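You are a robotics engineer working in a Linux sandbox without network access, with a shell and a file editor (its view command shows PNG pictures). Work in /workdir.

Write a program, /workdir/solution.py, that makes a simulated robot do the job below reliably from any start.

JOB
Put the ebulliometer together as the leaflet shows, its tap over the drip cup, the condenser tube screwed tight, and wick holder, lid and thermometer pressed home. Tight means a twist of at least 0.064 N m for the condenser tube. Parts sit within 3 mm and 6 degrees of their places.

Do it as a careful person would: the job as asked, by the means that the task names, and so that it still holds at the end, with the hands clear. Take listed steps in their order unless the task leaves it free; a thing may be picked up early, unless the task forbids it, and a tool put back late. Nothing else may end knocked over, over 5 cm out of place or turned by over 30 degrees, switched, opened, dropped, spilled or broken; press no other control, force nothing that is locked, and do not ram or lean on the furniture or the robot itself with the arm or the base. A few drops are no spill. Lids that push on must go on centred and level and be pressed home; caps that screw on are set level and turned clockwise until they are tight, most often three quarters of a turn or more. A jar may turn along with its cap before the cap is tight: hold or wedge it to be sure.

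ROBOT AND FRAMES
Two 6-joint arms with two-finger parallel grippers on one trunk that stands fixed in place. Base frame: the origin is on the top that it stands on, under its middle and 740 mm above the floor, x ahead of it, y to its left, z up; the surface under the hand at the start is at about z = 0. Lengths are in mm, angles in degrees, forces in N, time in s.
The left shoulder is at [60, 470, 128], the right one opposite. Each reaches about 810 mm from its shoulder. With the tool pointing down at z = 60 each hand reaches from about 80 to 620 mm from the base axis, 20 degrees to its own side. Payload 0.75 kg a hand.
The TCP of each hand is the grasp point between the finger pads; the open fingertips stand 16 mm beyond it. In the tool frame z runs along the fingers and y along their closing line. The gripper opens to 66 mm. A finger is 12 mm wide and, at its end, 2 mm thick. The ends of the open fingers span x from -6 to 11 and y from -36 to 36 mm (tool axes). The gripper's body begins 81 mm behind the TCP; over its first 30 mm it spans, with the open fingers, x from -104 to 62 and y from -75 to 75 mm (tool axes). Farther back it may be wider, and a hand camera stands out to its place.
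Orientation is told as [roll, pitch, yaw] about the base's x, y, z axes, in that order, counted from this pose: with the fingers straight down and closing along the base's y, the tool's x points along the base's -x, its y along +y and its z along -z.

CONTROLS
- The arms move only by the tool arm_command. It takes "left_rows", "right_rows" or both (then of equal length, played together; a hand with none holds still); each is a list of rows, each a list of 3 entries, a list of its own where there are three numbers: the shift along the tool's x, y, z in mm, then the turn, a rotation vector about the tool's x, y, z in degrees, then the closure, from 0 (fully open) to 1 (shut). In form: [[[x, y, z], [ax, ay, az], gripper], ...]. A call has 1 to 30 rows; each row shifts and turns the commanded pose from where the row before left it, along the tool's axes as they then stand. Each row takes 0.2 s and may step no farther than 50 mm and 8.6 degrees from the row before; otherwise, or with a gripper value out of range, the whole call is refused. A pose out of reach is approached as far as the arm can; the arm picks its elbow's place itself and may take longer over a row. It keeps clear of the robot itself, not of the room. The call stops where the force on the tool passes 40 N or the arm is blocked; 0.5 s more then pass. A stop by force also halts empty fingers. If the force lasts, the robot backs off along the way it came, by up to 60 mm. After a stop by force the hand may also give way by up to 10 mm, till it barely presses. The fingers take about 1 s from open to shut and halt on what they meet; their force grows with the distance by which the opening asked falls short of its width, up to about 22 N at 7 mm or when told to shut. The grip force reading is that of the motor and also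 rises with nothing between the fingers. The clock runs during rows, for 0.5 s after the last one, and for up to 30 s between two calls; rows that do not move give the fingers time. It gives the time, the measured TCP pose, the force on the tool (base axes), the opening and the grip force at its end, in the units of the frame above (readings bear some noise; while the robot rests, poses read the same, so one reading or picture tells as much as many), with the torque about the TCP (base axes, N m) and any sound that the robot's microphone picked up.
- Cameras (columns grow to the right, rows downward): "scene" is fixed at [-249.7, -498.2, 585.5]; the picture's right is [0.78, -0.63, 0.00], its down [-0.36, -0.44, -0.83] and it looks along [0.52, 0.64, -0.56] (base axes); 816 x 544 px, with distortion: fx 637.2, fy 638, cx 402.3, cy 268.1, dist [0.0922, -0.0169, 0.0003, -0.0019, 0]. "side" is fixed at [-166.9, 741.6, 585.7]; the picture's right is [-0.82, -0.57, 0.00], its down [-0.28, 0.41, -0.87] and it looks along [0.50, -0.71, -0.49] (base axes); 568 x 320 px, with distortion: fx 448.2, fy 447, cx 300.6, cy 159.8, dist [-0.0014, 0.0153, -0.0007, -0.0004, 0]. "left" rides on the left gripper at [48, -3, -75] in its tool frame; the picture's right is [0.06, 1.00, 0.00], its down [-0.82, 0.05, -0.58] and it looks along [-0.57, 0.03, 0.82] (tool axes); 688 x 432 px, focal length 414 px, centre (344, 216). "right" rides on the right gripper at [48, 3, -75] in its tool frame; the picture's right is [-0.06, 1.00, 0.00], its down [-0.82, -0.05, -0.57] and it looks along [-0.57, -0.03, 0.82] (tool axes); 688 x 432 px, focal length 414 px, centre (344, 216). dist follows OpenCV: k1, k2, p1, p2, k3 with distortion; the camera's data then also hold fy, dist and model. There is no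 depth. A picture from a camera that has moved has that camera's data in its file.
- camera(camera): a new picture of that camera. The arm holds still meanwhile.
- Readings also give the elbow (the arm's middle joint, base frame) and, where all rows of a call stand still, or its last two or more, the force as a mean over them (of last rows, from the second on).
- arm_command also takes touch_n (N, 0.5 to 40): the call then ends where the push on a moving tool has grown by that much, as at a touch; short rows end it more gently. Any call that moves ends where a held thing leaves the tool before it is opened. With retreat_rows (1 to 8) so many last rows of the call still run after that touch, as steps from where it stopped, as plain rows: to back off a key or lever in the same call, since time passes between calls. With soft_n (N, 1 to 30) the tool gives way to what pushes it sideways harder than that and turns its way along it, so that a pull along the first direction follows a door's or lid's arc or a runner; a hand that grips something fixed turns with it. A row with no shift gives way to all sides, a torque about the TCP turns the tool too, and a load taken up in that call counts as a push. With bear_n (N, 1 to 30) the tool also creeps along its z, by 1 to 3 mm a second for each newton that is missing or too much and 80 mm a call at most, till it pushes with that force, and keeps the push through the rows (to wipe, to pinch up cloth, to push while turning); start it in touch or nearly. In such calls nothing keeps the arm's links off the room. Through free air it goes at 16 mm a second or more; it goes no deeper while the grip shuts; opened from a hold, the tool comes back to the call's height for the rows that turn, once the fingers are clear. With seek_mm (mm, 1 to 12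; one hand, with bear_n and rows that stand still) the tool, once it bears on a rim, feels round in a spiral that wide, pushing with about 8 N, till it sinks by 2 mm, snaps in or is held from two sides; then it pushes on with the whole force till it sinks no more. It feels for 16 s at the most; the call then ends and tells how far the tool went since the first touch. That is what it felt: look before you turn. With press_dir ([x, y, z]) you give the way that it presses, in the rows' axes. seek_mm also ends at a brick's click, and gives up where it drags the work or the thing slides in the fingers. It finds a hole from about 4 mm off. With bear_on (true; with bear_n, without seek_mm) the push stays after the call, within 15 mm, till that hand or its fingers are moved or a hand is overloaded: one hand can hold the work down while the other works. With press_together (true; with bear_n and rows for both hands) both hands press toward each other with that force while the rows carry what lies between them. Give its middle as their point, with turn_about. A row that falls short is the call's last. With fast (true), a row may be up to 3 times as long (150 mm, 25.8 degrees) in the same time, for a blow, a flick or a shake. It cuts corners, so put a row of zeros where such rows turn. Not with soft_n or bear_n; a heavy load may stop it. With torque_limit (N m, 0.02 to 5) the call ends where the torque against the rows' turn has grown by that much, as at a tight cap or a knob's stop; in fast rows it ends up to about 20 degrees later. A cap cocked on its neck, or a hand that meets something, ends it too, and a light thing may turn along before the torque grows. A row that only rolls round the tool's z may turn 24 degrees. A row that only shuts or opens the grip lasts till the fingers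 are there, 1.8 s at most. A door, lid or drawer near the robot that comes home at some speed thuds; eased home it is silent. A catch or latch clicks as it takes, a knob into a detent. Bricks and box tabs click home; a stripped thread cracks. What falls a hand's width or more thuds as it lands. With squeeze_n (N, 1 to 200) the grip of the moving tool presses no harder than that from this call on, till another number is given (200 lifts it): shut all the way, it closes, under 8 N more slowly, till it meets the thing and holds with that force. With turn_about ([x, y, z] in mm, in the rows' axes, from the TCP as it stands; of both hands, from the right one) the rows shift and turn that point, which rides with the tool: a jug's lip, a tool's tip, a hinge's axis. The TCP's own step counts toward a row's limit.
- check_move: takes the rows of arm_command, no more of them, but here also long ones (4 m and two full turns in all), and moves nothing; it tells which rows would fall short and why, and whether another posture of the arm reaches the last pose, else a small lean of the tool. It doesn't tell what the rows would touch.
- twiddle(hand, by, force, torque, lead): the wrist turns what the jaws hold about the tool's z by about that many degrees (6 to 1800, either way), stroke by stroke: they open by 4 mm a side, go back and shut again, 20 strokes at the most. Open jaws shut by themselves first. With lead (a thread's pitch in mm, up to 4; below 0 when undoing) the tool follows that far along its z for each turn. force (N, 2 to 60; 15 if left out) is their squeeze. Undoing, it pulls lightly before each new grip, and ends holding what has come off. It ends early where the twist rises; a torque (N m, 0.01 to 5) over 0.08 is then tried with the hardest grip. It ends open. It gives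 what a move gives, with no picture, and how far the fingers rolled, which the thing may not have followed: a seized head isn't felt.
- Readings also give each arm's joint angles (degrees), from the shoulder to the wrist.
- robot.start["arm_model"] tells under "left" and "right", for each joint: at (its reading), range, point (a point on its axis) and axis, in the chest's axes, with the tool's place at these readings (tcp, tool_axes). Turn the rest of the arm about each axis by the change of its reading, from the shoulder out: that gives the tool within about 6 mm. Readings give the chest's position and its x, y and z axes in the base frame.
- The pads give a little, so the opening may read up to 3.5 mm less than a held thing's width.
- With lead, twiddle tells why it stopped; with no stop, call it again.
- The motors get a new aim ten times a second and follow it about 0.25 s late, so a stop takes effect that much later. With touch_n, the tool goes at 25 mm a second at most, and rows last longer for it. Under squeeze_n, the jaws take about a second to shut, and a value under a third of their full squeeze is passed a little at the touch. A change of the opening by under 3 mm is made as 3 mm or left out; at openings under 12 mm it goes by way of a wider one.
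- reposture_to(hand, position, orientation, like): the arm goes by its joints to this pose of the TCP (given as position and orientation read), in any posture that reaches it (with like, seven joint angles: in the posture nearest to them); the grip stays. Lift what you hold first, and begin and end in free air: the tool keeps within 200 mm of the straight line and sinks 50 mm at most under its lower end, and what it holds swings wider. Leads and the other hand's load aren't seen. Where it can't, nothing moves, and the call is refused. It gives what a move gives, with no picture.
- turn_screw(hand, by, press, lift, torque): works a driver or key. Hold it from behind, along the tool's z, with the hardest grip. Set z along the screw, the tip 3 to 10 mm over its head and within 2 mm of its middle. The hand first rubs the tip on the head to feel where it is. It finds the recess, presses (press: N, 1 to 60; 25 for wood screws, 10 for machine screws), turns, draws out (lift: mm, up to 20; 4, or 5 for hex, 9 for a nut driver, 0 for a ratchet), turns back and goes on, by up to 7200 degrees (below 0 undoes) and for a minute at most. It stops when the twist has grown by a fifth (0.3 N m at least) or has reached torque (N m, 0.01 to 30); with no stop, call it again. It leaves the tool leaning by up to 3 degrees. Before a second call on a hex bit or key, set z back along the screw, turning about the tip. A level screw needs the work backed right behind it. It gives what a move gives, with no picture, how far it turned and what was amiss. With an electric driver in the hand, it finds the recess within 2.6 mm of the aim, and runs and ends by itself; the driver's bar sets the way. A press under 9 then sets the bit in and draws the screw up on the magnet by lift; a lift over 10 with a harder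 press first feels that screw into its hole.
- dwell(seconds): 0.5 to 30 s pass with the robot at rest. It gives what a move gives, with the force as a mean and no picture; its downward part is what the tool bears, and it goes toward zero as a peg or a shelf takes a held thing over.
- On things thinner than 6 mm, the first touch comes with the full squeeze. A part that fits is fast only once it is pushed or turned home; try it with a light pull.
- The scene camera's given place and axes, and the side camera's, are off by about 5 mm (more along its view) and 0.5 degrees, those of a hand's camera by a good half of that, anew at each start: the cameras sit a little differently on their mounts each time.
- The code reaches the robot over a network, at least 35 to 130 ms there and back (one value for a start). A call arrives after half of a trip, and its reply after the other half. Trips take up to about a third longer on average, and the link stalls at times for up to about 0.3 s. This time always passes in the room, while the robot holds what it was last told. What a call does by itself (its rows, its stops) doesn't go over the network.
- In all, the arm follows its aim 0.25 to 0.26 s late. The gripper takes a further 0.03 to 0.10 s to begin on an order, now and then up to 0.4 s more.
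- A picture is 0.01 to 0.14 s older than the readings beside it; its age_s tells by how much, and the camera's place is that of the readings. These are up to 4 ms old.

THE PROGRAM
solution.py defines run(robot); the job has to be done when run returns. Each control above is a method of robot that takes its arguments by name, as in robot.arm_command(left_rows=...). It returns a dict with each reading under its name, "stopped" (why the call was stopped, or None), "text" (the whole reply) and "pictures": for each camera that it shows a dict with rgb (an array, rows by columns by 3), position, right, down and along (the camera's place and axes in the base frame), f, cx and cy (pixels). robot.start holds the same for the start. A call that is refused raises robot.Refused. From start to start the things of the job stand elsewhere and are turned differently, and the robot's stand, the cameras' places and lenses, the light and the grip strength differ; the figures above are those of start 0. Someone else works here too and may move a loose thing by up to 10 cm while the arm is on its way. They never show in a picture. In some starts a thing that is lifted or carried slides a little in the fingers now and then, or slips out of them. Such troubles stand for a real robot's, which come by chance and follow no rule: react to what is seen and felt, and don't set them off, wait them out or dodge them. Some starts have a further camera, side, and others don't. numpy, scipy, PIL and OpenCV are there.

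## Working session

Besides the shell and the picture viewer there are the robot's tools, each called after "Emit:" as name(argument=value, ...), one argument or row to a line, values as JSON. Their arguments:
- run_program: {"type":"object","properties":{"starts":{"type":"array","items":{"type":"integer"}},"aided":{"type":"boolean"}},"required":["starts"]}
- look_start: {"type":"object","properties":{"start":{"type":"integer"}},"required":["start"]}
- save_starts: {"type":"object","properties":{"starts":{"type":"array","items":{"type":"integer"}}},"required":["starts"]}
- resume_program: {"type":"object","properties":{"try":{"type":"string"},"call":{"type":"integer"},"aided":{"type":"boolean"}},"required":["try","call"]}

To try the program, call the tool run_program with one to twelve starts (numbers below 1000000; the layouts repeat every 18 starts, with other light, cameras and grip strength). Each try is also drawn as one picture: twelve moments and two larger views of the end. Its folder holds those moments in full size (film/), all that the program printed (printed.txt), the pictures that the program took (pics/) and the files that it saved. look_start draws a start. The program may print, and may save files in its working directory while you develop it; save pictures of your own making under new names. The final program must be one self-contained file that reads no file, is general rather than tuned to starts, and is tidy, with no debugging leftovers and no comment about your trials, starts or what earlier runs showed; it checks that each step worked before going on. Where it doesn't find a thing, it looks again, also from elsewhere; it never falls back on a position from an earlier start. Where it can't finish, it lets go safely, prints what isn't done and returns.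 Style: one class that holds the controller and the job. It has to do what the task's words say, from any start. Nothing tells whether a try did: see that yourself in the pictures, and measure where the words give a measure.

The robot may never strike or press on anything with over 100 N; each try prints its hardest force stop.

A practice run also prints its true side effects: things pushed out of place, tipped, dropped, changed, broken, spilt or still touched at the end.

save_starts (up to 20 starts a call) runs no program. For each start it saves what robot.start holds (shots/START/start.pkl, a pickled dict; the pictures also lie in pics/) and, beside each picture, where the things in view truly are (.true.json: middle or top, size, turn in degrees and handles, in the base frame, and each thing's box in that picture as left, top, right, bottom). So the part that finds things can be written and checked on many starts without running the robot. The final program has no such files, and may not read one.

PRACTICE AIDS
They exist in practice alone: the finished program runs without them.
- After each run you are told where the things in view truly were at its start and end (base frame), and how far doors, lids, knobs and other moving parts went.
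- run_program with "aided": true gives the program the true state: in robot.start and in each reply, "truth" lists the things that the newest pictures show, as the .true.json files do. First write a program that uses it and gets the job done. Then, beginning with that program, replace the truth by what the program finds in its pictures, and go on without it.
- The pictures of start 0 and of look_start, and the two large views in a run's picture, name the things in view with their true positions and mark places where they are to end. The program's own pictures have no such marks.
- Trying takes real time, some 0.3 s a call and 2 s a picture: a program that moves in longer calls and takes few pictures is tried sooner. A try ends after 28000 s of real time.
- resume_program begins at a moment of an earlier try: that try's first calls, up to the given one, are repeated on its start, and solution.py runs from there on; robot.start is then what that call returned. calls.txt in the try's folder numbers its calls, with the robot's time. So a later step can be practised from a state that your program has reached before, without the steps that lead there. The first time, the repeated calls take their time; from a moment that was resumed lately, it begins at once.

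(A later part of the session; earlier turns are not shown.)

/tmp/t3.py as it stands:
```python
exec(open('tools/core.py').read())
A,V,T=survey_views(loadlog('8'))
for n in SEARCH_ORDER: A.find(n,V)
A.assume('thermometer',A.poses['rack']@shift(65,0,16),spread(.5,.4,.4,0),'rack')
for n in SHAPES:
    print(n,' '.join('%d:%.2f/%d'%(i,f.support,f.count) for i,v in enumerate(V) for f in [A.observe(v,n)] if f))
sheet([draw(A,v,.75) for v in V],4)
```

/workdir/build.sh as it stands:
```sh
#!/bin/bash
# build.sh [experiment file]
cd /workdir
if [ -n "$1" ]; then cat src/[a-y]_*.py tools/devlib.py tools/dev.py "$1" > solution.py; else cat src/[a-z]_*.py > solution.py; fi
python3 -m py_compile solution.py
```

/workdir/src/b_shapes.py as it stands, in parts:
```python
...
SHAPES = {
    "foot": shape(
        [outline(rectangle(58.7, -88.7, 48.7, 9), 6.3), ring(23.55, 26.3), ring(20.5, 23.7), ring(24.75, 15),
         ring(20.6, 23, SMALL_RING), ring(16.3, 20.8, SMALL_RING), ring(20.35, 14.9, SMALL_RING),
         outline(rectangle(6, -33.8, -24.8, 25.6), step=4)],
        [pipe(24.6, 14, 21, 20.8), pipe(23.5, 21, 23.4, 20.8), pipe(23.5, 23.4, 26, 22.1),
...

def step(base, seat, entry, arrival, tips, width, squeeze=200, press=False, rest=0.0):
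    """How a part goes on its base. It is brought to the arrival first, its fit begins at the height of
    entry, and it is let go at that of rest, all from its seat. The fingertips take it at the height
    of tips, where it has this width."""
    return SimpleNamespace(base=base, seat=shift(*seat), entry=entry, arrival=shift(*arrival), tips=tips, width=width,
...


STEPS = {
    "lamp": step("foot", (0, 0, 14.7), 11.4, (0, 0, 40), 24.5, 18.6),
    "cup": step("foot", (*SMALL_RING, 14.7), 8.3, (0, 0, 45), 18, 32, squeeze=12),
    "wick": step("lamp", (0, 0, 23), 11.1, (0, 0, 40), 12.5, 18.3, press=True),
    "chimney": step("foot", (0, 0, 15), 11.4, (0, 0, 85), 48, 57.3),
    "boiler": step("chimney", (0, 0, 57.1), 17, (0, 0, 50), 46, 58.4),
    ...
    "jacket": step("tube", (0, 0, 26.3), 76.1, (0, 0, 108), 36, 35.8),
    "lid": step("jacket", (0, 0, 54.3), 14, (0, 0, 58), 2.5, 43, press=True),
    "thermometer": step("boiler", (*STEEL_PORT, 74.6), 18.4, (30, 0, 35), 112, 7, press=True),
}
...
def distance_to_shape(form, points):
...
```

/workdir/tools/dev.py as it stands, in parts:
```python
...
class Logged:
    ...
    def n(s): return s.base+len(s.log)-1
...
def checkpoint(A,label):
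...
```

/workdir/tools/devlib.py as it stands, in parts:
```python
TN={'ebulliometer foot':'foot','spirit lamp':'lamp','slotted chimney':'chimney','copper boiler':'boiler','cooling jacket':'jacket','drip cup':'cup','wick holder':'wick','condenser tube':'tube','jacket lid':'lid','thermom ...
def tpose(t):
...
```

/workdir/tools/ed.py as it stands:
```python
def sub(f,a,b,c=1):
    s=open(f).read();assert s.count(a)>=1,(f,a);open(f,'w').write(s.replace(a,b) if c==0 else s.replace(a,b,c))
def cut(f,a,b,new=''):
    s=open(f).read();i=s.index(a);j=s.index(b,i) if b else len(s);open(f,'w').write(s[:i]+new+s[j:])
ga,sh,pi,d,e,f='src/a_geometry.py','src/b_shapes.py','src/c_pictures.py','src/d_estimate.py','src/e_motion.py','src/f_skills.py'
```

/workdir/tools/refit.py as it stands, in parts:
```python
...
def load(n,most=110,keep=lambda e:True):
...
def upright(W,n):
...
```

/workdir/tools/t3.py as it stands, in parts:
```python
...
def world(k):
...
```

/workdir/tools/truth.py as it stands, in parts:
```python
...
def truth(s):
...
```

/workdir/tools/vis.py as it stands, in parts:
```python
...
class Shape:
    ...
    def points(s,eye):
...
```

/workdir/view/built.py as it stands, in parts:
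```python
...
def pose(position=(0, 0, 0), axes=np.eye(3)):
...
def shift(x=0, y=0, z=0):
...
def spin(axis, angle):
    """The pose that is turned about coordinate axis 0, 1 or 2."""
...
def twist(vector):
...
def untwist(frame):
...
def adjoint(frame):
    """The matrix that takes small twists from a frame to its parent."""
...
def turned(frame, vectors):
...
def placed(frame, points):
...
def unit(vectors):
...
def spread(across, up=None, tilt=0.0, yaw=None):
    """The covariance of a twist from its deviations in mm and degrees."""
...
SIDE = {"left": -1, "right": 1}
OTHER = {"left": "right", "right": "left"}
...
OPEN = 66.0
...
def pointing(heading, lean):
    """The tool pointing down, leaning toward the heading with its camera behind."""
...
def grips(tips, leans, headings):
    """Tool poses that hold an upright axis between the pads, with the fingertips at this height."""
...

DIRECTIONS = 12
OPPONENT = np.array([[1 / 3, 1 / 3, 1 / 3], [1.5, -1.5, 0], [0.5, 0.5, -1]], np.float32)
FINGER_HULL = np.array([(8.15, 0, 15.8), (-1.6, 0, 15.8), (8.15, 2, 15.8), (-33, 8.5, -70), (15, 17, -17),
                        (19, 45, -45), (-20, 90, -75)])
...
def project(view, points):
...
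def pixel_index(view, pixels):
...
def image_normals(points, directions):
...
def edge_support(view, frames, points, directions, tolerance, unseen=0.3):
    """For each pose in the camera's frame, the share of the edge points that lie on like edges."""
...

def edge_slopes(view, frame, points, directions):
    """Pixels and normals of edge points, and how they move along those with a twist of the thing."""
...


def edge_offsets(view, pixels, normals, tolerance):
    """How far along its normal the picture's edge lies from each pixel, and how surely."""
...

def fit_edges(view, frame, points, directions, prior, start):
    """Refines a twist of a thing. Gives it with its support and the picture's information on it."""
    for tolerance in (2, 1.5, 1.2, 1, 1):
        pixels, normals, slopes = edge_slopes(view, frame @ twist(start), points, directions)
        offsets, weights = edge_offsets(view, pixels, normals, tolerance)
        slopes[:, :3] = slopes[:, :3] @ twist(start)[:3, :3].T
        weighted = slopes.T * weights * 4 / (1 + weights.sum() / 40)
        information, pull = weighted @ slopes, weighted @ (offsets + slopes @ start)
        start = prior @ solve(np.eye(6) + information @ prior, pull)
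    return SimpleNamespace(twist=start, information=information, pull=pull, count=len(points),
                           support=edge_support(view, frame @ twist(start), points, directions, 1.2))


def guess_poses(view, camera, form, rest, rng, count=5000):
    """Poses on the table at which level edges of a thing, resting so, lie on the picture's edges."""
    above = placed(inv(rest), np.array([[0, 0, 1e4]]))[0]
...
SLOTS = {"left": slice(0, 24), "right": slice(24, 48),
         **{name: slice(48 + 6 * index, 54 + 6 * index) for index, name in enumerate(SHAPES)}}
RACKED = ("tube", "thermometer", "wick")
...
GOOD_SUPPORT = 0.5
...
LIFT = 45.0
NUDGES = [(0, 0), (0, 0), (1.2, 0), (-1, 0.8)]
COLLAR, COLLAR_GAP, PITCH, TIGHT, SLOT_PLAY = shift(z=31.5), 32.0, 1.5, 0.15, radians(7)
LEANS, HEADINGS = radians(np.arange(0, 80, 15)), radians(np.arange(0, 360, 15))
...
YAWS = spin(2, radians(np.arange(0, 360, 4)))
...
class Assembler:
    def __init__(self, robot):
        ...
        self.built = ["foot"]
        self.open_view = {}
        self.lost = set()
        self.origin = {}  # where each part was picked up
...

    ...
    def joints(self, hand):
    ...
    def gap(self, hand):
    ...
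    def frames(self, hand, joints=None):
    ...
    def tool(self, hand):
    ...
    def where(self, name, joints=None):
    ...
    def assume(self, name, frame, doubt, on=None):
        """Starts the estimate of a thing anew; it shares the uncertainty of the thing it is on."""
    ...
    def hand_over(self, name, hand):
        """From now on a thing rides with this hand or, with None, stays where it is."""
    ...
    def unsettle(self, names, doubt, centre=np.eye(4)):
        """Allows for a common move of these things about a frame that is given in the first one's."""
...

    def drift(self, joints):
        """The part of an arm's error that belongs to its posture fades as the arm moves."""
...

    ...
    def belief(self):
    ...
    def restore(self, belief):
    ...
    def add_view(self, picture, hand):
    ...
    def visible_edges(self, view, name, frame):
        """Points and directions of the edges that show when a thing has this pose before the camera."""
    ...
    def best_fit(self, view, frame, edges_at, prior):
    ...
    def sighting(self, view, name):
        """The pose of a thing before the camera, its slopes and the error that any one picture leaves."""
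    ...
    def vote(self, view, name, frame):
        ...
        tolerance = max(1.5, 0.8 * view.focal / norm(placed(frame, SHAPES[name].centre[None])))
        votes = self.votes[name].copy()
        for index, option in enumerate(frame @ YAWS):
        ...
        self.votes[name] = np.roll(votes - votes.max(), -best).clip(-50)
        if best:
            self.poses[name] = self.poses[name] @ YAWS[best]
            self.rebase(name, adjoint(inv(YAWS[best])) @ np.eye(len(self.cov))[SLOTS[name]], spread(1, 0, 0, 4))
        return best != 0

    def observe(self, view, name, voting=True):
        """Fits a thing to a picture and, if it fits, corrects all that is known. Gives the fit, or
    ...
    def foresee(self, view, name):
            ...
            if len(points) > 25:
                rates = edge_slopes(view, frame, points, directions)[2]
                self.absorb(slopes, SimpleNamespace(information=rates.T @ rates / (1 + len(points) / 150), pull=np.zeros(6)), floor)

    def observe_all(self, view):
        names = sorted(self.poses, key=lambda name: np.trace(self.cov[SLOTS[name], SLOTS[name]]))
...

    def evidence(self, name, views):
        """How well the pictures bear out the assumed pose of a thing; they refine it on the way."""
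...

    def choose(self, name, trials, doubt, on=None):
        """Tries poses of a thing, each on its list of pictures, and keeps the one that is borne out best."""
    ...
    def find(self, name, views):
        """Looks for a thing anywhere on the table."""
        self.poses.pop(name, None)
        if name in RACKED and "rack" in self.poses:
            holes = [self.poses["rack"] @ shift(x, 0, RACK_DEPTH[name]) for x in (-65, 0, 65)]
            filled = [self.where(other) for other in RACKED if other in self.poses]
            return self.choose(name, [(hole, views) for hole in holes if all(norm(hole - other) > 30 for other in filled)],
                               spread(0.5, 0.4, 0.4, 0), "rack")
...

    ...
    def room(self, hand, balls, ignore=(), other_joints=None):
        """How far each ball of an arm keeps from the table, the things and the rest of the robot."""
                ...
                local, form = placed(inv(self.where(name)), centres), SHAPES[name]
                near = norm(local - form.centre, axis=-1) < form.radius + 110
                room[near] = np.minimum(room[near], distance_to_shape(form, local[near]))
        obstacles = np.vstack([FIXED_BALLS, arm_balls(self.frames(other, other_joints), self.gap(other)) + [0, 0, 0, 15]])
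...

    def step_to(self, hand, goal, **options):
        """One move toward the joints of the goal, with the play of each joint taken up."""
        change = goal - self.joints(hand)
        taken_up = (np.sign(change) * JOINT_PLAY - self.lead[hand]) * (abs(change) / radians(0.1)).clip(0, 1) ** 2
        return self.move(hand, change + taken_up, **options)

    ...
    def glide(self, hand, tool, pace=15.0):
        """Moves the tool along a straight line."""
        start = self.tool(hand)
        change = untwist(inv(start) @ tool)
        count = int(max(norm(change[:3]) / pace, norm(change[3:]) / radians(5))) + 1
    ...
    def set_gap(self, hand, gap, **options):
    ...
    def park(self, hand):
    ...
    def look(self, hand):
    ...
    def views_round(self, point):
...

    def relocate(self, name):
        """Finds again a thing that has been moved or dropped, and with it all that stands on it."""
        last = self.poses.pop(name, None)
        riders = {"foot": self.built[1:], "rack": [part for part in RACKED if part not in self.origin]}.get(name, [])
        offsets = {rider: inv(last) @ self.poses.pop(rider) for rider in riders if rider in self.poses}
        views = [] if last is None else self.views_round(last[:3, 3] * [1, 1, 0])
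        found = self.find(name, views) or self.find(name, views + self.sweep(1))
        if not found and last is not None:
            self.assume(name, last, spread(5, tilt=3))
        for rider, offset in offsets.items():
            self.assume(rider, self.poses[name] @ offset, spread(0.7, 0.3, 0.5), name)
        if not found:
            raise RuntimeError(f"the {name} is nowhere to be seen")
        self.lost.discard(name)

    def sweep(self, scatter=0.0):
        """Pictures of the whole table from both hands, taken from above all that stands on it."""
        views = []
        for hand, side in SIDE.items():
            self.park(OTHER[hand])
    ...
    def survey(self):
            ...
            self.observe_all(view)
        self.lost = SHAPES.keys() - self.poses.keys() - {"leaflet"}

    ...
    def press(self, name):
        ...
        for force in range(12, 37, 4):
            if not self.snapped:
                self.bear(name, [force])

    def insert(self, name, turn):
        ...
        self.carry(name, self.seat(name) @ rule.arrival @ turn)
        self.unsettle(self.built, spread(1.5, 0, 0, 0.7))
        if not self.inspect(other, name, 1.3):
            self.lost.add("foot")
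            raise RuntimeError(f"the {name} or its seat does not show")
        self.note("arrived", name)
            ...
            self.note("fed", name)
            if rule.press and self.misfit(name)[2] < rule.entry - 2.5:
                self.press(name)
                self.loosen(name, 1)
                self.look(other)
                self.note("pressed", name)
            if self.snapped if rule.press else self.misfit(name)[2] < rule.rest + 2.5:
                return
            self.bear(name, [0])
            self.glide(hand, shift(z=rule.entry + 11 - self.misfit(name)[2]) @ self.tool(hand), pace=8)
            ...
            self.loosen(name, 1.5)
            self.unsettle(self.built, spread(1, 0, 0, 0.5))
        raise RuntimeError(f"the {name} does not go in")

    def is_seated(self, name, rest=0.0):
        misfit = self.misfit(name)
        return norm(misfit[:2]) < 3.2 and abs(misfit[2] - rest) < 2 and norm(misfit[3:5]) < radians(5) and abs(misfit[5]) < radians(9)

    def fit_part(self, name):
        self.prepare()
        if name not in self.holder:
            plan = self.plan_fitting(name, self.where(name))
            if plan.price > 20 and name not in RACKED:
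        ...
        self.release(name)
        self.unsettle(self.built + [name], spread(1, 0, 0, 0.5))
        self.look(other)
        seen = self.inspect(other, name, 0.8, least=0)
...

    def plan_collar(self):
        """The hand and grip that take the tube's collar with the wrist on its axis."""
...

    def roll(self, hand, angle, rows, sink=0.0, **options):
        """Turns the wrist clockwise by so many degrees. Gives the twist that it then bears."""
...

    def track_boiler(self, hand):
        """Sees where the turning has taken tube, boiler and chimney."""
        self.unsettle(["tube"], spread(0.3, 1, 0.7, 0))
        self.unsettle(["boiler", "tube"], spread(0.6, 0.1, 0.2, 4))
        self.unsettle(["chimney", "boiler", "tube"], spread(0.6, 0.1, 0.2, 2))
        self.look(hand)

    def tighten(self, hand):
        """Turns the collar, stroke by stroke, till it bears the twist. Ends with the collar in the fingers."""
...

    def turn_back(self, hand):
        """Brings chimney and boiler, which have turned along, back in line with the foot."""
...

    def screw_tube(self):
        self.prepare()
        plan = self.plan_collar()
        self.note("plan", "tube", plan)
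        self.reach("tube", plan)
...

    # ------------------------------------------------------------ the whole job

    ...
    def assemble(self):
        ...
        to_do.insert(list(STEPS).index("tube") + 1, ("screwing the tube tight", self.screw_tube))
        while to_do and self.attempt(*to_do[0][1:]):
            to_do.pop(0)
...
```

View /workdir/view/a.png

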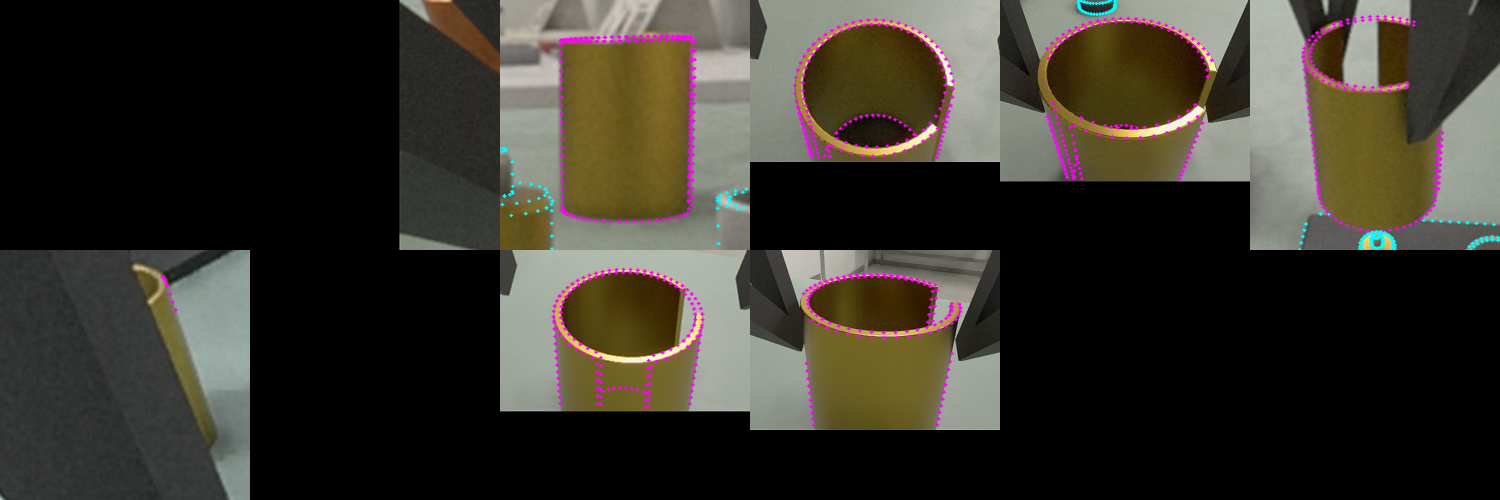

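```bash
cd /workdir && export OMP_NUM_THREADS=1 && cat > tools/t7.py <<'EOF'
exec(open('tools/core.py').read())
out=[]
for d in sorted(glob.glob('runs/017_*')):
    L=pickle.load(open(d+'/log.pkl','rb'));st=pickle.load(open(sorted(glob.glob(d+'/state_*.pkl'),key=lambda s:int(s.split('_')[-1][:-4]))[0],'rb'))
    A=Assembler(SimpleNamespace(start=L[0][2]));A.error,A.poses,A.cov=st['error'],st['poses'],st['cov'];T={};c=0;took=None
    for i,(k,a,r) in enumerate(L[1:],1):
        for t in r.get('truth') or []:
            if t['name'] in TN: T[TN[t['name']]]=t
        if k!='camera': A.reading=r;continue
        c+=1
        if c>24: break
        v=None
        for n in('chimney','boiler'):
            if n not in T: continue
            vv=SimpleNamespace(hand=a['camera'],joints={s:A.joints(s) for s in SIDE})
            W=pose(A.poses[n][:3,3])@spin(2,radians(T[n]['yaw']));A.poses[n]=W
            if A.sighting(vv,n) is None: continue
            if v is None:
                p=dict(r['pictures'][a['camera']]);p['rgb']=cv2.imdecode(p['rgb'],1);v=A.add_view(p,a['camera'])
            F,S,fl=A.sighting(v,n);fit=A.best_fit(v,F,lambda at:A.visible_edges(v,n,at),spread(1.5,1,.2,0))
            if not fit or fit.support<.4: continue
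            F=F@twist(fit.twist);dist=norm(placed(F,SHAPES[n].centre[None]));rows=[]
            for o in F@YAWS:
                P,D=A.visible_edges(v,n,o);q=placed(o,P);N=image_normals(q,turned(o,D));u=project(v,q);lay=np.rint(np.arctan2(N[:,1],N[:,0])*DIRECTIONS/np.pi).astype(int)%DIRECTIONS
                rows.append(np.c_[v.distance[(lay,*pixel_index(v,u))]/4,u,D[:,2],unit(N)])
            out.append((d[9:],n,i,dist,rows))
pickle.dump(out,open('view/yaw.pkl','wb'))
EOF
python3 tools/t7.py; cat > tools/t8.py <<'EOF'
import pickle,numpy as np
from numpy.linalg import norm
O=pickle.load(open('view/yaw.pkl','rb'))
def sup(r,tol): return np.exp(-.5*(r[:,0]/tol)**2)
def dedupe(r,dist,tol):
    d=r[:,None,1:3]-r[None,:,1:3];n=r[:,4:6];across=(d*n[:,None]).sum(2);al=norm(d,axis=2)
    return 1/((abs(across)<2*tol)&(al<2.4*414/dist+tol)&(abs(n@n.T)>.8)).sum(1)
V={'A':lambda r,d,t:(sup(r,t)-.4).sum(),'level':lambda r,d,t:((sup(r,t)-.4)*(abs(r[:,3])<.5)).sum(),'level.6':lambda r,d,t:((sup(r,t)-.6)*(abs(r[:,3])<.5)).sum(),
'dedupe':lambda r,d,t:((sup(r,t)-.4)*dedupe(r,d,t)).sum(),'dedupe.6':lambda r,d,t:((sup(r,t)-.6)*dedupe(r,d,t)).sum(),'A.7':lambda r,d,t:(sup(r,t)-.7).sum(),'A.9':lambda r,d,t:(sup(r,t)-.9).sum()}
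for n in('chimney','boiler'):
  for k,f in V.items():
    S={};ok=[]
    for run,m,i,d,rows in O:
        if m==n: s=np.array([f(r,d,max(1.5,.8*414/d)) if len(r) else 0 for r in rows]);S[run]=S.get(run,0)+s;ok.append(s[[-2,-1,0,1,2]].max()-s[5:-4].max())
    print(n,k,'single %.2f of %d worst %.1f'%(np.mean(np.array(ok)>0),len(ok),min(ok)),[int(s[[-2,-1,0,1,2]].max()-s[5:-4].max()) for s in S.values()])
EOF
python3 tools/t8.py
```

```text
chimney A single 0.72 of 108 worst -16.8 [173, 239, 234, 258, 213, 62, 176, 245, 199, 216, 139, 102]
chimney level single 0.69 of 108 worst -5.6 [40, 34, 44, 46, 31, 13, 35, 40, 46, 30, 20, 25]
chimney level.6 single 0.74 of 108 worst -2.6 [38, 36, 45, 49, 34, 15, 37, 43, 44, 32, 22, 24]
chimney dedupe single 0.86 of 108 worst -1.3 [50, 66, 52, 57, 53, 21, 32, 54, 38, 50, 31, 34]
chimney dedupe.6 single 0.86 of 108 worst -0.6 [52, 64, 54, 44, 53, 22, 33, 46, 35, 46, 30, 35]
chimney A.7 single 0.75 of 108 worst -7.8 [179, 241, 236, 168, 205, 74, 163, 210, 157, 179, 133, 114]
chimney A.9 single 0.72 of 108 worst -4.4 [147, 242, 237, 97, 196, 81, 149, 159, 130, 148, 128, 121]
boiler A single 0.94 of 131 worst -0.6 [393, 560, 517, 528, 472, 513, 447, 544, 457, 443, 476, 532]
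boiler level single 0.95 of 131 worst -1.4 [340, 488, 439, 450, 417, 441, 386, 486, 410, 392, 421, 460]
boiler level.6 single 0.94 of 131 worst -2.7 [343, 488, 433, 447, 415, 443, 387, 484, 407, 385, 419, 459]
boiler dedupe single 0.95 of 131 worst -0.4 [111, 161, 154, 152, 122, 140, 125, 166, 139, 129, 144, 167]
boiler dedupe.6 single 0.92 of 131 worst -0.5 [111, 160, 152, 150, 122, 141, 125, 166, 139, 125, 142, 165]
boiler A.7 single 0.93 of 131 worst -3.1 [399, 564, 505, 519, 470, 518, 449, 541, 457, 434, 473, 531]
boiler A.9 single 0.80 of 131 worst -6.5 [402, 567, 496, 511, 469, 522, 449, 538, 455, 428, 471, 531]
```

```bash
cd /workdir && export OMP_NUM_THREADS=1 && cat > tools/moves.py <<'EOF'
# moves.py run... : jumps of things that no hand holds, and low supports of things that stood still
import sys,pickle,glob,numpy as np
exec(open('tools/devlib.py').read().split('\n')[0])
for d in sorted(sum((glob.glob('runs/%03d_*'%int(a)) for a in sys.argv[1:]),[])):
    L=pickle.load(open(d+'/log.pkl','rb'));last={};moved=set();out=[]
    for i,(k,x,r) in enumerate(L):
        for t in r.get('truth') or []:
            n=TN.get(t['name']);c=np.array(t['centre'])
            if n in last and n not in moved and np.linalg.norm(c-last[n][1])>12:
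                moved.add(n)
                if abs(c[2]-last[n][1][2])<2 and 'left_position' in r:
                    out.append('%s #%d-%d by %s hand %s'%(n,last[n][0],i,(c-last[n][1])[:2],np.round(min((np.array(r[h+'_position'])-last[n][1] for h in('left','right')),key=np.linalg.norm))))
            last[n]=(i,c)
    if out: print(d[5:],'; '.join(out))
EOF
python3 tools/moves.py 16 17; python3 - <<'EOF'
import glob,re,collections
c=collections.Counter();low=[]
for d in sorted(glob.glob('/workdir/runs/017_*')):
    run=0
    for l in open(d+'/notes.txt'):
        if ' view ' in l:
            for n,s,k in re.findall(r'(\w+) (\d\.\d\d)/(\d+)',l):
                if int(k)>=60:
                    c[n]+=1
                    if float(s)<.33: low.append((d[-7:],l.split()[0],n,s,k))
print(c);print(len(low),collections.Counter((x[0],x[2]) for x in low))
EOF
```

```text
016_start3 lamp #41-42 by [ 4. 88.] hand [21. 45. 75.]
017_start0 lid #473-474 by [66. 69.] hand [-45.  26.  58.]
017_start14 chimney #210-211 by [ -1. -18.] hand [-4. -2. 30.]
017_start6 cup #103-104 by [-71. -36.] hand [-13. -10.  68.]
Counter({'foot': 946, 'lamp': 698, 'boil': 671, 'cup': 582, 'rack': 501, 'chim': 476, 'jack': 412, 'lid': 392, 'tube': 365, 'ther': 345, 'wick': 184, 'leaf': 15})
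296 Counter({('_start6', 'lamp'): 106, ('start13', 'lamp'): 99, ('start10', 'lamp'): 40, ('_start5', 'ther'): 10, ('_start5', 'boil'): 9, ('_start5', 'lid'): 8, ('_start5', 'chim'): 6, ('start10', 'wick'): 4, ('start12', 'jack'): 4, ('_start6', 'wick'): 3, ('start12', 'lamp'): 2, ('_start0', 'lid'): 1, ('start11', 'boil'): 1, ('start11', 'lamp'): 1, ('start12', 'cup'): 1, ('_start6', 'cup'): 1})
```

```bash
cd /workdir && export OMP_NUM_THREADS=1 && python3 - <<'EOF'
exec(open('tools/ed.py').read())
sub(pi,'''def edge_slopes(''','''def turn_support(view, frame, points, directions, tolerance):
    """What the picture's edges say for or against these; edges that fall together count as one."""
    seen = placed(frame, points)
    pixels, normals = project(view, seen), unit(image_normals(seen, turned(frame, directions)))
    apart = pixels[:, None] - pixels
    alike = ((abs((apart * normals[:, None]).sum(2)) < 2 * tolerance) & (abs(normals @ normals.T) > 0.8)
             & (norm(apart, axis=2) < 2.4 * view.focal / seen[:, 2:] + tolerance))
    return ((edge_support(view, frame, points[:, None], directions[:, None], tolerance) - 0.6) / alike.sum(1)).sum()


def edge_slopes(''')
cut(pi,'def fit_edges(','def guess_poses','''def fit_edges(view, frame, points, directions, prior, start):
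    """Refines a twist of a thing. Gives it with its support and the picture's information on it."""
    blur = MODEL_ERROR * view.focal / placed(frame, points)[:, 2].mean()
    for tolerance in (2, 1.5, 1.2, 1, 1):
        pixels, normals, slopes = edge_slopes(view, frame @ twist(start), points, directions)
        offsets, weights = edge_offsets(view, pixels, normals, np.hypot(tolerance, blur))
        slopes[:, :3] = slopes[:, :3] @ twist(start)[:3, :3].T
        weighted = slopes.T * weights / (0.16 + blur ** 2) / (1 + weights.sum() / 40)
        information, pull = weighted @ slopes, weighted @ (offsets + slopes @ start)
        start = prior @ solve(np.eye(6) + information @ prior, pull)
    return SimpleNamespace(twist=start, information=information, pull=pull, count=len(points),
                           support=edge_support(view, frame @ twist(start), points, directions, np.hypot(1.15, blur)))


''')
sub(pi,'DIRECTIONS = 12\n','DIRECTIONS = 12\nMODEL_ERROR = 0.17\n')
cut(d,'        votes = self.votes[name].copy()','        if best:','''        votes = self.votes[name] + [turn_support(view, option, *self.visible_edges(view, name, option), tolerance)
                                    for option in frame @ YAWS]
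        best = votes.argmax() if votes.max() > votes[[-2, -1, 0, 1, 2]].max() + 1.5 else 0
        self.votes[name] = np.roll(votes - votes.max(), -best).clip(-40)
''')
sub(d,'''            self.poses[name] = self.poses[name] @ YAWS[best]
''','''            for poses in (self.poses, self.origin):
                if name in poses:
                    poses[name] = poses[name] @ YAWS[best]
''')
cut(d,'    def observe_all(','    def evidence','''    def watch(self, view, name):
        """Observes a thing, and allows for a jump where a pose well off its estimate fits clearly better."""
        before = self.belief()
        fit = self.observe(view, name)
        if fit and fit.support < 0.75:
            after = self.belief()
            self.restore(before)
            if name in self.holder:
                self.loosen(name, 4)
            else:
                self.unsettle([name], spread(4, 1.5, 2), pose(SHAPES[name].centre))
            wide = self.observe(view, name, False)
            if wide and wide.support > max(fit.support + 0.12, GOOD_SUPPORT + 0.1):
                return wide
            self.restore(after)
        return fit

    def observe_all(self, view):
        names = sorted(self.poses, key=lambda name: (name == self.subject, np.trace(self.cov[SLOTS[name], SLOTS[name]])))
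        return {name: (self.watch if name == self.subject else self.observe)(view, name) for name in names}

''')
sub(d,'''        self.open_view = {}
''','''        self.subject = None  # the part that is being worked on
        self.open_view = {}
''')
sub(d,'''information=rates.T @ rates / (1 + len(points) / 150), pull=np.zeros(6)), floor)''','''information=rates.T @ rates / noise, pull=np.zeros(6)), floor)''')
sub(d,'''                rates = edge_slopes(view, frame, points, directions)[2]
''','''                rates = edge_slopes(view, frame, points, directions)[2]
                noise = (0.6 + (2 * MODEL_ERROR * view.focal / norm(frame[:3, 3])) ** 2) * (1 + len(points) / 150)
''')
# guards
sub(e,'''        change = goal - self.joints(hand)
        taken_up''','''        change = goal - self.joints(hand)
        self.check_short(hand, self.frames(hand, goal)[2] if np.isfinite(goal).all() else None)
        taken_up''')
sub(e,'''    def step_to(self''','''    def check_short(self, hand, tool):
        """Moves that are made without a planned route must not swing the hand round."""
        if tool is None or norm(untwist(inv(self.tool(hand)) @ tool)[3:]) > radians(22):
            raise RuntimeError(f"the {hand} hand is not placed for the next move")

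    def step_to(self''')
sub(e,'''        start = self.tool(hand)
        change = untwist''','''        self.check_short(hand, tool)
        start = self.tool(hand)
        change = untwist''')
sub(e,'''                near = norm(local - form.centre, axis=-1) < form.radius + 110
                room[near] = np.minimum(room[near], distance_to_shape(form, local[near]))''','''                doubt = 60 * (name in self.lost)
                near = norm(local - form.centre, axis=-1) < form.radius + 110 + doubt
                room[near] = np.minimum(room[near], distance_to_shape(form, local[near]) - doubt)''')
cut(e,'    def relocate(','    def sweep','''    def relocate(self, name):
        """Finds again a thing that has been moved or dropped, and with it all that stands on it."""
        views = self.views_round(self.poses[name][:3, 3] * [1, 1, 0]) if name in self.poses else []
        if not self.refind(name, views) and not self.refind(name, views + self.sweep(1)):
            raise RuntimeError(f"the {name} is nowhere to be seen")
        self.lost.discard(name)

    def refind(self, name, views):
        before, last = self.belief(), self.poses.get(name)
        riders = {"foot": self.built[1:], "rack": [part for part in RACKED if part not in self.origin]}.get(name, [])
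        offsets = {rider: inv(last) @ self.poses.pop(rider) for rider in riders if rider in self.poses and last is not None}
        if not self.find(name, views):
            self.restore(before)
            return False
        for rider, offset in offsets.items():
            self.assume(rider, self.poses[name] @ offset, spread(0.7, 0.3, 0.5), name)
        return True

''')
sub(d,'''        self.poses.pop(name, None)
        if name in RACKED and''','''        self.poses.pop(name, None)
        if name in self.origin and self.choose(name, [(self.seat(name) @ shift(z=STEPS[name].entry / 2), views)],
                                               spread(2, STEPS[name].entry / 2, 4), STEPS[name].base):
            return True
        if name in RACKED and''')
# pressing
sub(sh,'press=False, rest=0.0):','press=0, rest=0.0):')
sub(sh,'of tips, where it has this width."""','of tips, where it has this width. A part that snaps in is pressed with this force at least."""')
sub(sh,'12.5, 18.3, press=True','12.5, 18.3, press=24');sub(sh,'2.5, 43, press=True','2.5, 43, press=16');sub(sh,'112, 7, press=True','112, 7, press=12')
sub(f,'''            if not self.snapped:
''','''            if not self.snapped or force <= STEPS[name].press:
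''')
sub(f,'''            self.lost.add("foot")
            raise''','''            fit = self.look(other)["foot"]
            if fit and fit.support < GOOD_SUPPORT:
                self.lost.add("foot")
            raise''')
sub(f,'''            if rule.press and self.misfit(name)[2] < rule.entry - 2.5:
                self.press(name)
                self.loosen(name, 1)
                self.look(other)
                self.note("pressed", name)
            if self.snapped if rule.press else self.misfit(name)[2] < rule.rest + 2.5:
                return
''','''            if rule.press and self.misfit(name)[2] < rule.entry - 2.5:
                self.press(name)
                self.loosen(name, 1)
                self.look(other)
                self.note("pressed", name)
            if self.snapped or self.misfit(name)[2] < (1 if rule.press else rule.rest + 2.5):
                return
''')
sub(f,'''    def is_seated(self, name, rest=0.0):
        misfit = self.misfit(name)
        return norm(misfit[:2]) < 3.2 and abs(misfit[2] - rest) < 2 and norm(misfit[3:5]) < radians(5) and abs(misfit[5]) < radians(9)
''','''    def is_seated(self, name, rest=0.0):
        """Whether a part is seen in its seat; one that was heard to snap in need only be near it."""
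        misfit = self.misfit(name) / (2.5 if self.snapped else 1)
        return norm(misfit[:2]) < 3.2 and abs(misfit[2] - rest) < 2 and norm(misfit[3:5]) < radians(5) and abs(misfit[5]) < radians(9)
''')
sub(f,'''    def fit_part(self, name):
        self.prepare()
''','''    def fit_part(self, name):
        self.subject = name
        self.prepare()
''')
sub(f,'''    def screw_tube(self):
        self.prepare()
''','''    def screw_tube(self):
        self.subject = "tube"
        self.prepare()
''')
EOF
cat > tools/t9.py <<'EOF'
# tilt error of wide fits on the crops
import sys;sys.argv[0]='x';exec(open('tools/refit.py').read())
for n in sys.argv[1:]:
    D=load(n,260,lambda e:e['sup']>.25);rows=[];rng=np.random.default_rng(1)
    for A,v,e in D:
        W=upright(A.where(n,v.joints),n);C=pose(SHAPES[n].centre);pr=adjoint(C)@spread(1.5,1.5,3,0)@adjoint(C).T
        if e['truth']['tilt']>1 or e['sup']<.5: continue
        F=inv(A.frames(v.hand,v.joints[v.hand])[3])@W;x=np.linalg.cholesky(pr+1e-12*np.eye(6))@rng.normal(size=6)*.8;F1=F@twist(x)
        fit=A.best_fit(v,F1,lambda at:A.visible_edges(v,n,at),pr)
        if fit:
            dd=untwist(inv(F@C)@F1@twist(fit.twist)@C);post=pr@inv(np.eye(6)+fit.information@pr)
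            rows.append(({None:0,v.hand:1}.get(e['holder'].get(n),2),e['dist'],fit.support,np.degrees(norm(dd[3:5])),np.degrees(np.sqrt(post[3,3]+post[4,4]))))
    rows=np.array(rows)
    for m,lab in enumerate(('rest','own','other')):
      for lo,hi in((0,150),(150,300)):
        r=rows[(rows[:,0]==m)&(rows[:,1]>lo)&(rows[:,1]<hi)]
        if len(r): print(n,lab,lo,len(r),'support',np.percentile(r[:,2],[5,50]),'tilt err',np.percentile(r[:,3],[50,90,100]),'claimed',np.median(r[:,4]).round(2))
EOF
python3 tools/t9.py wick thermometer tube; python3 tools/t6.py 24 17:9 17:14
```

```text
wick rest 0 17 support [0.72 0.8 ] tilt err [0.3  0.63 1.01] claimed 0.93
wick rest 150 65 support [0.52 0.73] tilt err [1.   1.89 3.66] claimed 1.24
wick own 0 6 support [0.74 0.78] tilt err [1.25 1.39 1.48] claimed 0.61
wick other 150 7 support [0.46 0.62] tilt err [ 1.75  5.66 11.11] claimed 1.01
thermometer rest 0 15 support [0.61 0.81] tilt err [0.59 1.93 5.3 ] claimed 1.35
thermometer rest 150 51 support [0.54 0.69] tilt err [1.19 3.09 6.54] claimed 1.15
thermometer own 0 7 support [0.74 0.76] tilt err [1.4  4.88 7.36] claimed 1.31
thermometer other 150 54 support [0.53 0.63] tilt err [0.83 1.93 3.41] claimed 0.67
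tube rest 0 34 support [0.69 0.78] tilt err [0.57 1.71 2.65] claimed 0.74
tube rest 150 114 support [0.47 0.63] tilt err [0.9  4.15 7.08] claimed 0.82
tube own 0 9 support [0.67 0.71] tilt err [1.34 1.85 1.95] claimed 0.76
tube other 150 66 support [0.52 0.65] tilt err [0.89 1.84 4.95] claimed 0.64
17:9 foot 5/1 rack 5/1 leaf 5/1 boil 8/0 chim 8/1 cup 9 jack 4 lamp 4 lid 6 tube 5 ther 5 wick 5 31s [('chimney', -22), ('boiler', -40)]
17:14 foot 6/-0 rack 5/0 leaf 10/-1 boil 7/-1 chim 6/-0 cup 7 jack 5 lamp 6 lid 6 tube 6 ther 6 wick 6 28s [('chimney', -17), ('boiler', -40)]
```

```bash
cd /workdir && export OMP_NUM_THREADS=1 && cat > tools/final.py <<'EOF'
# final.py run... : last true pose of each part against its seat on its base / against the foot
import sys,pickle,glob
exec(open('tools/core.py').read())
for d in sorted(sum((glob.glob('runs/%03d_*'%int(a)) for a in sys.argv[1:]),[]),key=lambda s:(s[:9],int(s.split('start')[1]))):
    L=pickle.load(open(d+'/log.pkl','rb'));T={};T0={}
    for k,x,r in L:
        for t in r.get('truth') or []:
            if t['name'] in TN: T[TN[t['name']]]=t;T0.setdefault(TN[t['name']],t)
    N={'foot':tpose(T['foot'])};out=[]
    for n,s in STEPS.items():
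        N[n]=N[s.base]@s.seat;a=(tpose(T[n])-tpose(T[s.base])@s.seat)[:3,3];b=(tpose(T[n])-N[n])[:3,3]
        out.append('%s %.1f/%.1f'%(n[:2],norm(a),norm(b))+(' t%d'%T[n]['tilt'] if T[n]['tilt']>1 else '')+('' if SHAPES[n].round else ' y%d'%((T[n]['yaw']-T['foot']['yaw']+180)%360-180)))
    print(d[5:].replace('start',''),' '.join(out),'rack %.0f'%norm(np.subtract(T['rack']['centre'],T0['rack']['centre'])))
EOF
python3 tools/final.py 17 | cut -c1-170
```

```text
017_0 la 2.0/2.0 cu 0.5/0.5 wi 0.0/2.0 ch 2.1/2.1 y-1 bo 0.5/2.0 y0 tu 0.7/2.3 ja 1.0/1.2 li 0.3/1.3 th 1.6/2.7 rack 1
017_2 la 1.2/1.2 cu 2.4/2.4 wi 0.0/1.2 ch 0.9/0.9 y1 bo 1.3/2.1 y0 tu 0.7/2.7 ja 0.3/2.6 li 0.3/2.7 th 1.2/3.2 rack 1
017_5 la 0.8/0.8 cu 1.1/1.1 wi 0.0/0.8 ch 137.7/137.7 t90 y-125 bo 103.8/214.5 t90 y-128 tu 90.6/293.7 t90 ja 140.0/402.4 t90 li 63.8/454.9 t90 th 339.8/379.5 rack 4
017_6 la 2.0/2.0 cu 0.8/0.8 wi 0.0/2.0 ch 227.9/227.9 y122 bo 139.9/360.4 y-121 tu 541.8/253.9 ja 247.1/298.5 li 431.5/367.7 th 634.9/290.0 rack 2
017_7 la 2.4/2.4 cu 1.1/1.1 wi 0.0/2.4 ch 0.7/0.7 y0 bo 1.8/2.4 y1 tu 0.9/2.2 ja 1.0/2.9 li 0.3/2.9 th 0.7/2.5 rack 0
017_8 la 0.8/0.8 cu 1.0/1.0 wi 0.0/0.8 ch 0.7/0.7 y1 bo 1.4/2.1 y1 tu 0.6/2.7 ja 1.4/1.5 li 0.3/1.5 th 1.9/2.6 rack 3
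017_9 la 1.4/1.4 cu 1.6/1.6 wi 0.0/1.4 ch 2.0/2.0 y-2 bo 1.2/3.1 y0 tu 0.7/3.4 ja 0.3/3.3 li 0.3/3.4 th 1.8/3.0 rack 0
017_10 la 0.7/0.7 cu 1.2/1.2 wi 0.0/0.7 ch 261.3/261.3 y-14 bo 150.6/305.2 y-175 tu 447.8/284.8 ja 109.5/285.4 li 190.9/260.2 th 541.9/301.0 rack 1
017_11 la 1.1/1.1 cu 1.2/1.2 wi 0.0/1.1 ch 1.0/1.0 y-2 bo 1.6/2.5 y-4 tu 0.5/2.1 ja 1.0/2.1 li 0.3/2.2 th 1.4/2.3 rack 1
017_12 la 2.6/2.6 cu 0.7/0.7 wi 1.0/1.7 ch 1.6/1.6 y-2 bo 1.4/3.0 y1 tu 0.6/3.1 ja 1.0/3.9 li 0.3/4.0 th 0.5/2.4 rack 0
017_13 la 1.5/1.5 cu 0.9/0.9 wi 0.0/1.5 t3 ch 380.9/380.9 y84 bo 313.2/255.5 y122 tu 269.4/273.8 ja 239.0/369.6 li 461.3/293.9 th 323.2/315.5 rack 2
017_14 la 1.4/1.4 cu 1.1/1.1 wi 1.0/1.7 ch 1.1/1.1 y0 bo 1.3/2.3 y3 tu 0.4/3.1 ja 1.0/2.8 li 0.3/2.8 th 0.9/1.4 rack 1
```

```bash
cd /workdir && for k in 0 2 5 7 8 9 11 12 14; do echo "$k: snug $(grep -h 'snug' runs/017_start$k/notes.txt | tail -1 | grep -o '\[0\.[0-9]*, ') back $(grep -h ' back ' runs/017_start$k/notes.txt | sed 's/.*yaw \(-\?[0-9]*\) \(-\?[0-9.]*\).*/\2/' | tr '\n' ' ') | $(grep -h 'screwed \(chim\|boil\)' runs/017_start$k/notes.txt | sed 's/.*a\[\(.*\)\] sd.*yaw \(.*\)/est \1 true \2;/' | tr -s ' ' | tr '\n' ' ')"; done; python3 - <<'EOF'
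import pickle
for k in (11,14):
    L=pickle.load(open(f'/workdir/runs/017_start{k}/log.pkl','rb'));last=None;o=[]
    for i,(kk,a,r) in enumerate(L):
        T={t['name']:t for t in r.get('truth') or []}
        if i>380 and 'copper boiler' in T:
            s=T['copper boiler']['yaw']
            if s!=last: o.append('#%d %g'%(i,s))
            last=s
    print(k,' '.join(o))
EOF
grep -h "CHECKPOINT" runs/017_start11/notes.txt | cut -d' ' -f1 | tr '\n' ' '
```

```text
0: snug [0.27,  back -15.08 4.44 1.66 0.49  | est -0.5 -0.5 -4.8 true -1; est 0.6 0.5 5.3 true 1; 
2: snug [0.37,  back -16.05 7.02 1.51 -0.47  | est 0.1 0.1 2.6 true 1; est 0.5 0.2 -2.9 true -1; 
5: snug [0.34,  back -14.08 7.57 0.27  | est 0.2 0. 6.3 true 0; est -0.1 -0. -6.3 true 0; 
7: snug [0.37,  back -14.83 3.6 0.73  | est -0.7 0.4 -2.3 true 1; est 0.9 -0.1 3.4 true 1; 
8: snug [0.42,  back -15.08 6.0 1.2  | est 0.1 -0. 2.4 true 1; est -0.1 0.2 -1.5 true 0; 
9: snug [0.29,  back -13.27 8.16 -0.0  | est 0. -0.2 -2.1 true -2; est -0.1 0.1 2.4 true 1; 
11: snug [0.2,  back -13.8 6.59 1.6 -0.77  | est -0.3 0.4 1. true -2; est 0.3 -0.4 -5.1 true -2; 
12: snug [0.2,  back -12.01 6.29 1.02  | est 0. -0.2 -4.2 true -3; est 0.2 -0.1 4.8 true 3; 
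14: snug [0.26,  back -11.85 5.01 -1.35  | est 0.8 0.3 -0.6 true -0; est -0.9 -0.2 2.6 true 3; 
11 #381 172 #383 170 #384 168 #385 169 #387 -171 #389 -176 #391 -178 #395 179
14 #381 -179 #385 175 #390 173 #404 174 #405 170 #411 171 #413 168 #414 167 #415 168 #417 -175 #419 -178 #421 -179 #423 -176
#54 #99 #147 #201 #243 #289 #334 #399 #456 #508 #556 
```

```bash
cd /workdir && export OMP_NUM_THREADS=1 && cat > tools/t10.py <<'EOF'
import sys;exec(open('tools/t3.py').read().split("if __name__")[0])
for k in range(18):
    A=world(k);out=[]
    for n in STEPS:
        A.poses[n]=A.seat(n)
        if n in('tube','thermometer'):
            holds=grips(46,LEANS[:,None],HEADINGS)
            for h in SIDE:
                p,w=A.access(h,A.where('boiler')@holds,66);i=np.unravel_index(p.argmin(),p.shape);out.append('%s%d/%.0f'%(h[0],np.degrees(LEANS[i[0]]),p[i]))
    print(k,*out,end=' | ')
EOF
python3 tools/t10.py
```

```text
0 l75/4 r75/4 l75/5 r75/4 | 1 l75/4 r75/5 l75/4 r75/5 | 2 l75/4 r75/4 l75/4 r75/4 | 3 l75/5 r59/6 l75/5 r75/6 | 4 l75/4 r59/8 l75/4 r59/9 | 5 l75/5 r75/5 l75/5 r75/5 | 6 l75/4 r75/4 l75/5 r75/4 | 7 l75/4 r75/4 l75/4 r75/4 | 8 l75/4 r75/4 l75/5 r75/4 | 9 l59/5 r75/4 l75/5 r75/5 | 10 l75/4 r75/4 l75/4 r75/4 | 11 l75/4 r75/4 l75/4 r75/4 | 12 l75/4 r75/5 l75/4 r75/5 | 13 l75/4 r75/5 l75/5 r75/6 | 14 l59/5 r75/4 l75/5 r75/4 | 15 l75/5 r75/4 l75/5 r75/4 | 16 l75/4 r75/4 l75/5 r75/4 | 17 l75/4 r75/4 l75/4 r75/4 | 
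```

```bash
cd /workdir && export OMP_NUM_THREADS=1 && python3 - <<'EOF'
exec(open('tools/ed.py').read())
sub(d,'''    def drift(self, joints):''','''    def stack(self, name):
        """A thing and the fitted parts that stand on it."""
        return [name] + [part for rider in self.built[1:] if STEPS[rider].base == name for part in self.stack(rider)]

    def jostle(self, scale=1.0):
        """Allows for the play that the fitted parts have in their seats."""
        for name, (across, yaw) in PLAY.items():
            if name in self.built:
                self.unsettle(self.stack(name), spread(scale * across, 0, 0, scale * yaw))

    def drift(self, joints):''')
sub(d,'NUDGES =','PLAY = {"foot": (0.8, 0.4), "lamp": (0.5, 0), "cup": (0.5, 0), "chimney": (0.4, 1), "boiler": (0.4, 1.5), "jacket": (0.3, 0)}\nNUDGES =')
sub(f,'''        self.unsettle(self.built, spread(1.5, 0, 0, 0.7))
''','''        self.unsettle(self.built, spread(1.5, 0, 0, 0.7))
''')
sub(f,'''            self.unsettle(self.built, spread(1, 0, 0, 0.5))
''','''            self.jostle()
''')
sub(f,'''            self.loosen(name, 1)
            self.look(other)
            self.note("fed", name)''','''            self.loosen(name, 1)
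            self.jostle(0.7)
            self.look(other)
            self.note("fed", name)''')
sub(f,'''        self.unsettle(self.built + [name], spread(1, 0, 0, 0.5))
''','''        self.jostle()
''')
cut(f,'    def track_boiler(','    def tighten','''    def track_boiler(self, hand):
        """Sees where the turning has taken tube, boiler and chimney."""
        self.unsettle(self.stack("tube"), spread(0.3, 1, 0.7, 0))
        self.unsettle(self.stack("boiler"), spread(0.6, 0.1, 0.2, 4))
        self.unsettle(self.stack("chimney"), spread(0.6, 0.1, 0.2, 2))
        self.look(hand)

''')
cut(f,'    def turn_back(','    # ------------------------------------------------------------ the whole job','''    def boiler_offset(self):
        """How far the boiler stands off the middle of the foot's ring, and its tap off the line to the cup."""
        offset = inv(self.where("foot")) @ self.where("boiler")
        return offset[:2, 3], np.arctan2(offset[1, 0], offset[0, 0])

    def align(self, hand, yaws):
        """With the boiler or its tube in the fingers, turns it to each yaw in turn till it is in line; lets go."""
        self.track_boiler(OTHER[hand])
        for name in self.stack("boiler"):
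            self.hand_over(name, hand)
        for yaw in yaws:
            aside, turn = self.boiler_offset()
            self.note("back", "boiler", (*aside, np.degrees(turn)))
            if yaw == 0 and abs(turn) < radians(1.5) and norm(aside) < 1.2:
                break
            centred = pose(-0.7 * self.where("foot")[:3, :2] @ aside) @ self.where("boiler")
            self.glide(hand, self.tool_for("boiler", centred @ spin(2, np.clip(yaw - turn, -0.35, 0.35))))
            self.track_boiler(OTHER[hand])
        for name in self.stack("boiler"):
            self.hand_over(name, None)
        self.set_gap(hand, min(OPEN, self.gap(hand) + 14))
        self.back_off(hand)
        self.track_boiler(OTHER[hand])

    def screw_tube(self):
        """Screws the tube tight, then turns back the boiler and, by way of its tap, the chimney."""
        self.subject = "tube"
        self.prepare()
        plan = self.plan_hold("tube", COLLAR @ pointing(HEADINGS, 0), COLLAR_GAP)
        self.note("plan", "tube", plan)
        self.reach("tube", plan)
        self.look_at(OTHER[plan.hand], "tube", [])
        tight = self.tighten(plan.hand)
        self.roll(plan.hand, -3, 1)
        self.align(plan.hand, (SLOT_PLAY, 0, 0, 0))
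        self.inspect(OTHER[plan.hand], "tube", 0.8)
        for name in ("chimney", "boiler", "tube"):
            self.note("screwed", name, (*self.boiler_offset()[0], np.degrees(self.boiler_offset()[1])))
        if not tight or not self.is_seated("tube"):
            raise RuntimeError("the tube is not screwed home")

    def aim_tap(self):
        """Sees whether the tap is still over the cup, and turns the boiler by its body if it is not."""
        self.subject = "boiler"
        plan = self.plan_hold("boiler", grips(STEPS["boiler"].tips, LEANS[:, None], HEADINGS).reshape(-1, 4, 4), OPEN)
        watcher = OTHER[plan.hand]
        self.park(plan.hand)
        self.jostle()
        self.inspect(watcher, "boiler", 0.5, least=2)
        self.note("tap", "boiler", (*self.boiler_offset()[0], np.degrees(self.boiler_offset()[1])))
        if abs(self.boiler_offset()[1]) > YAW_LIMIT:
            self.reach("boiler", plan)
            self.look_at(watcher, "boiler", [])
            self.set_gap(plan.hand, 0, squeeze_n=200)
            self.align(plan.hand, (0, 0, 0, 0))
            self.note("tap", "boiler", (*self.boiler_offset()[0], np.degrees(self.boiler_offset()[1])))
        if abs(self.boiler_offset()[1]) > YAW_LIMIT:
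            raise RuntimeError("the tap is not over the middle of the cup")

''')
cut(f,'    def plan_collar(','    def roll','''    def plan_hold(self, name, holds, gap):
        """The hand that best takes hold of a fitted part, and which of these grips it uses."""
        best = SimpleNamespace(price=np.inf)
        for hand in SIDE:
            prices, ways = self.access(hand, self.where(name) @ holds, gap)
            index = prices.argmin()
            if prices[index] < best.price:
                best = SimpleNamespace(price=prices[index], hand=hand, grip=holds[index], way=ways[index], gap=gap)
        if best.price == np.inf:
            raise RuntimeError(f"no hand reaches the {name}")
        return best

''')
sub(f,'''        while to_do and''','''        to_do.append(("setting the tap over the cup", self.aim_tap))
        while to_do and''')
sub(d,'COLLAR, COLLAR_GAP,','YAW_LIMIT = radians(3.5)\nCOLLAR, COLLAR_GAP,')
sub(f,'''        self.subject = name
        self.prepare()
''','''        self.subject, self.snapped = name, False
        self.prepare()
''')
sub(e,'''        riders = {"foot": self.built[1:], "rack": [part for part in RACKED if part not in self.origin]}.get(name, [])''','''        riders = [part for part in RACKED if part not in self.origin] if name == "rack" else self.stack(name)[1:]''')
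sub(e,'''        self.lost = SHAPES.keys()''','''        self.lost = SHAPES.keys()''')
EOF
cat > exp/full.py <<'EOF'
def experiment(A,R):
    s=A.survey
    def survey(): s();R.notes.clear();R.notes.append('#0 survey '+' '.join('%s %.0f'%(n[:4],norm((tpose(R.truth[n])-A.poses[n])[:3,3])) for n in A.poses if n in R.truth));A.drawing=2;A.lost and print('lost',A.lost);checkpoint(A,'survey')
    A.survey=survey;A.assemble()
EOF
cat > exp/full2.py <<'EOF'
YAW_LIMIT=radians(1.7)
EOF
cat exp/full.py >> exp/full2.py; ./build.sh exp/full2.py
```

```text
(no output)
```

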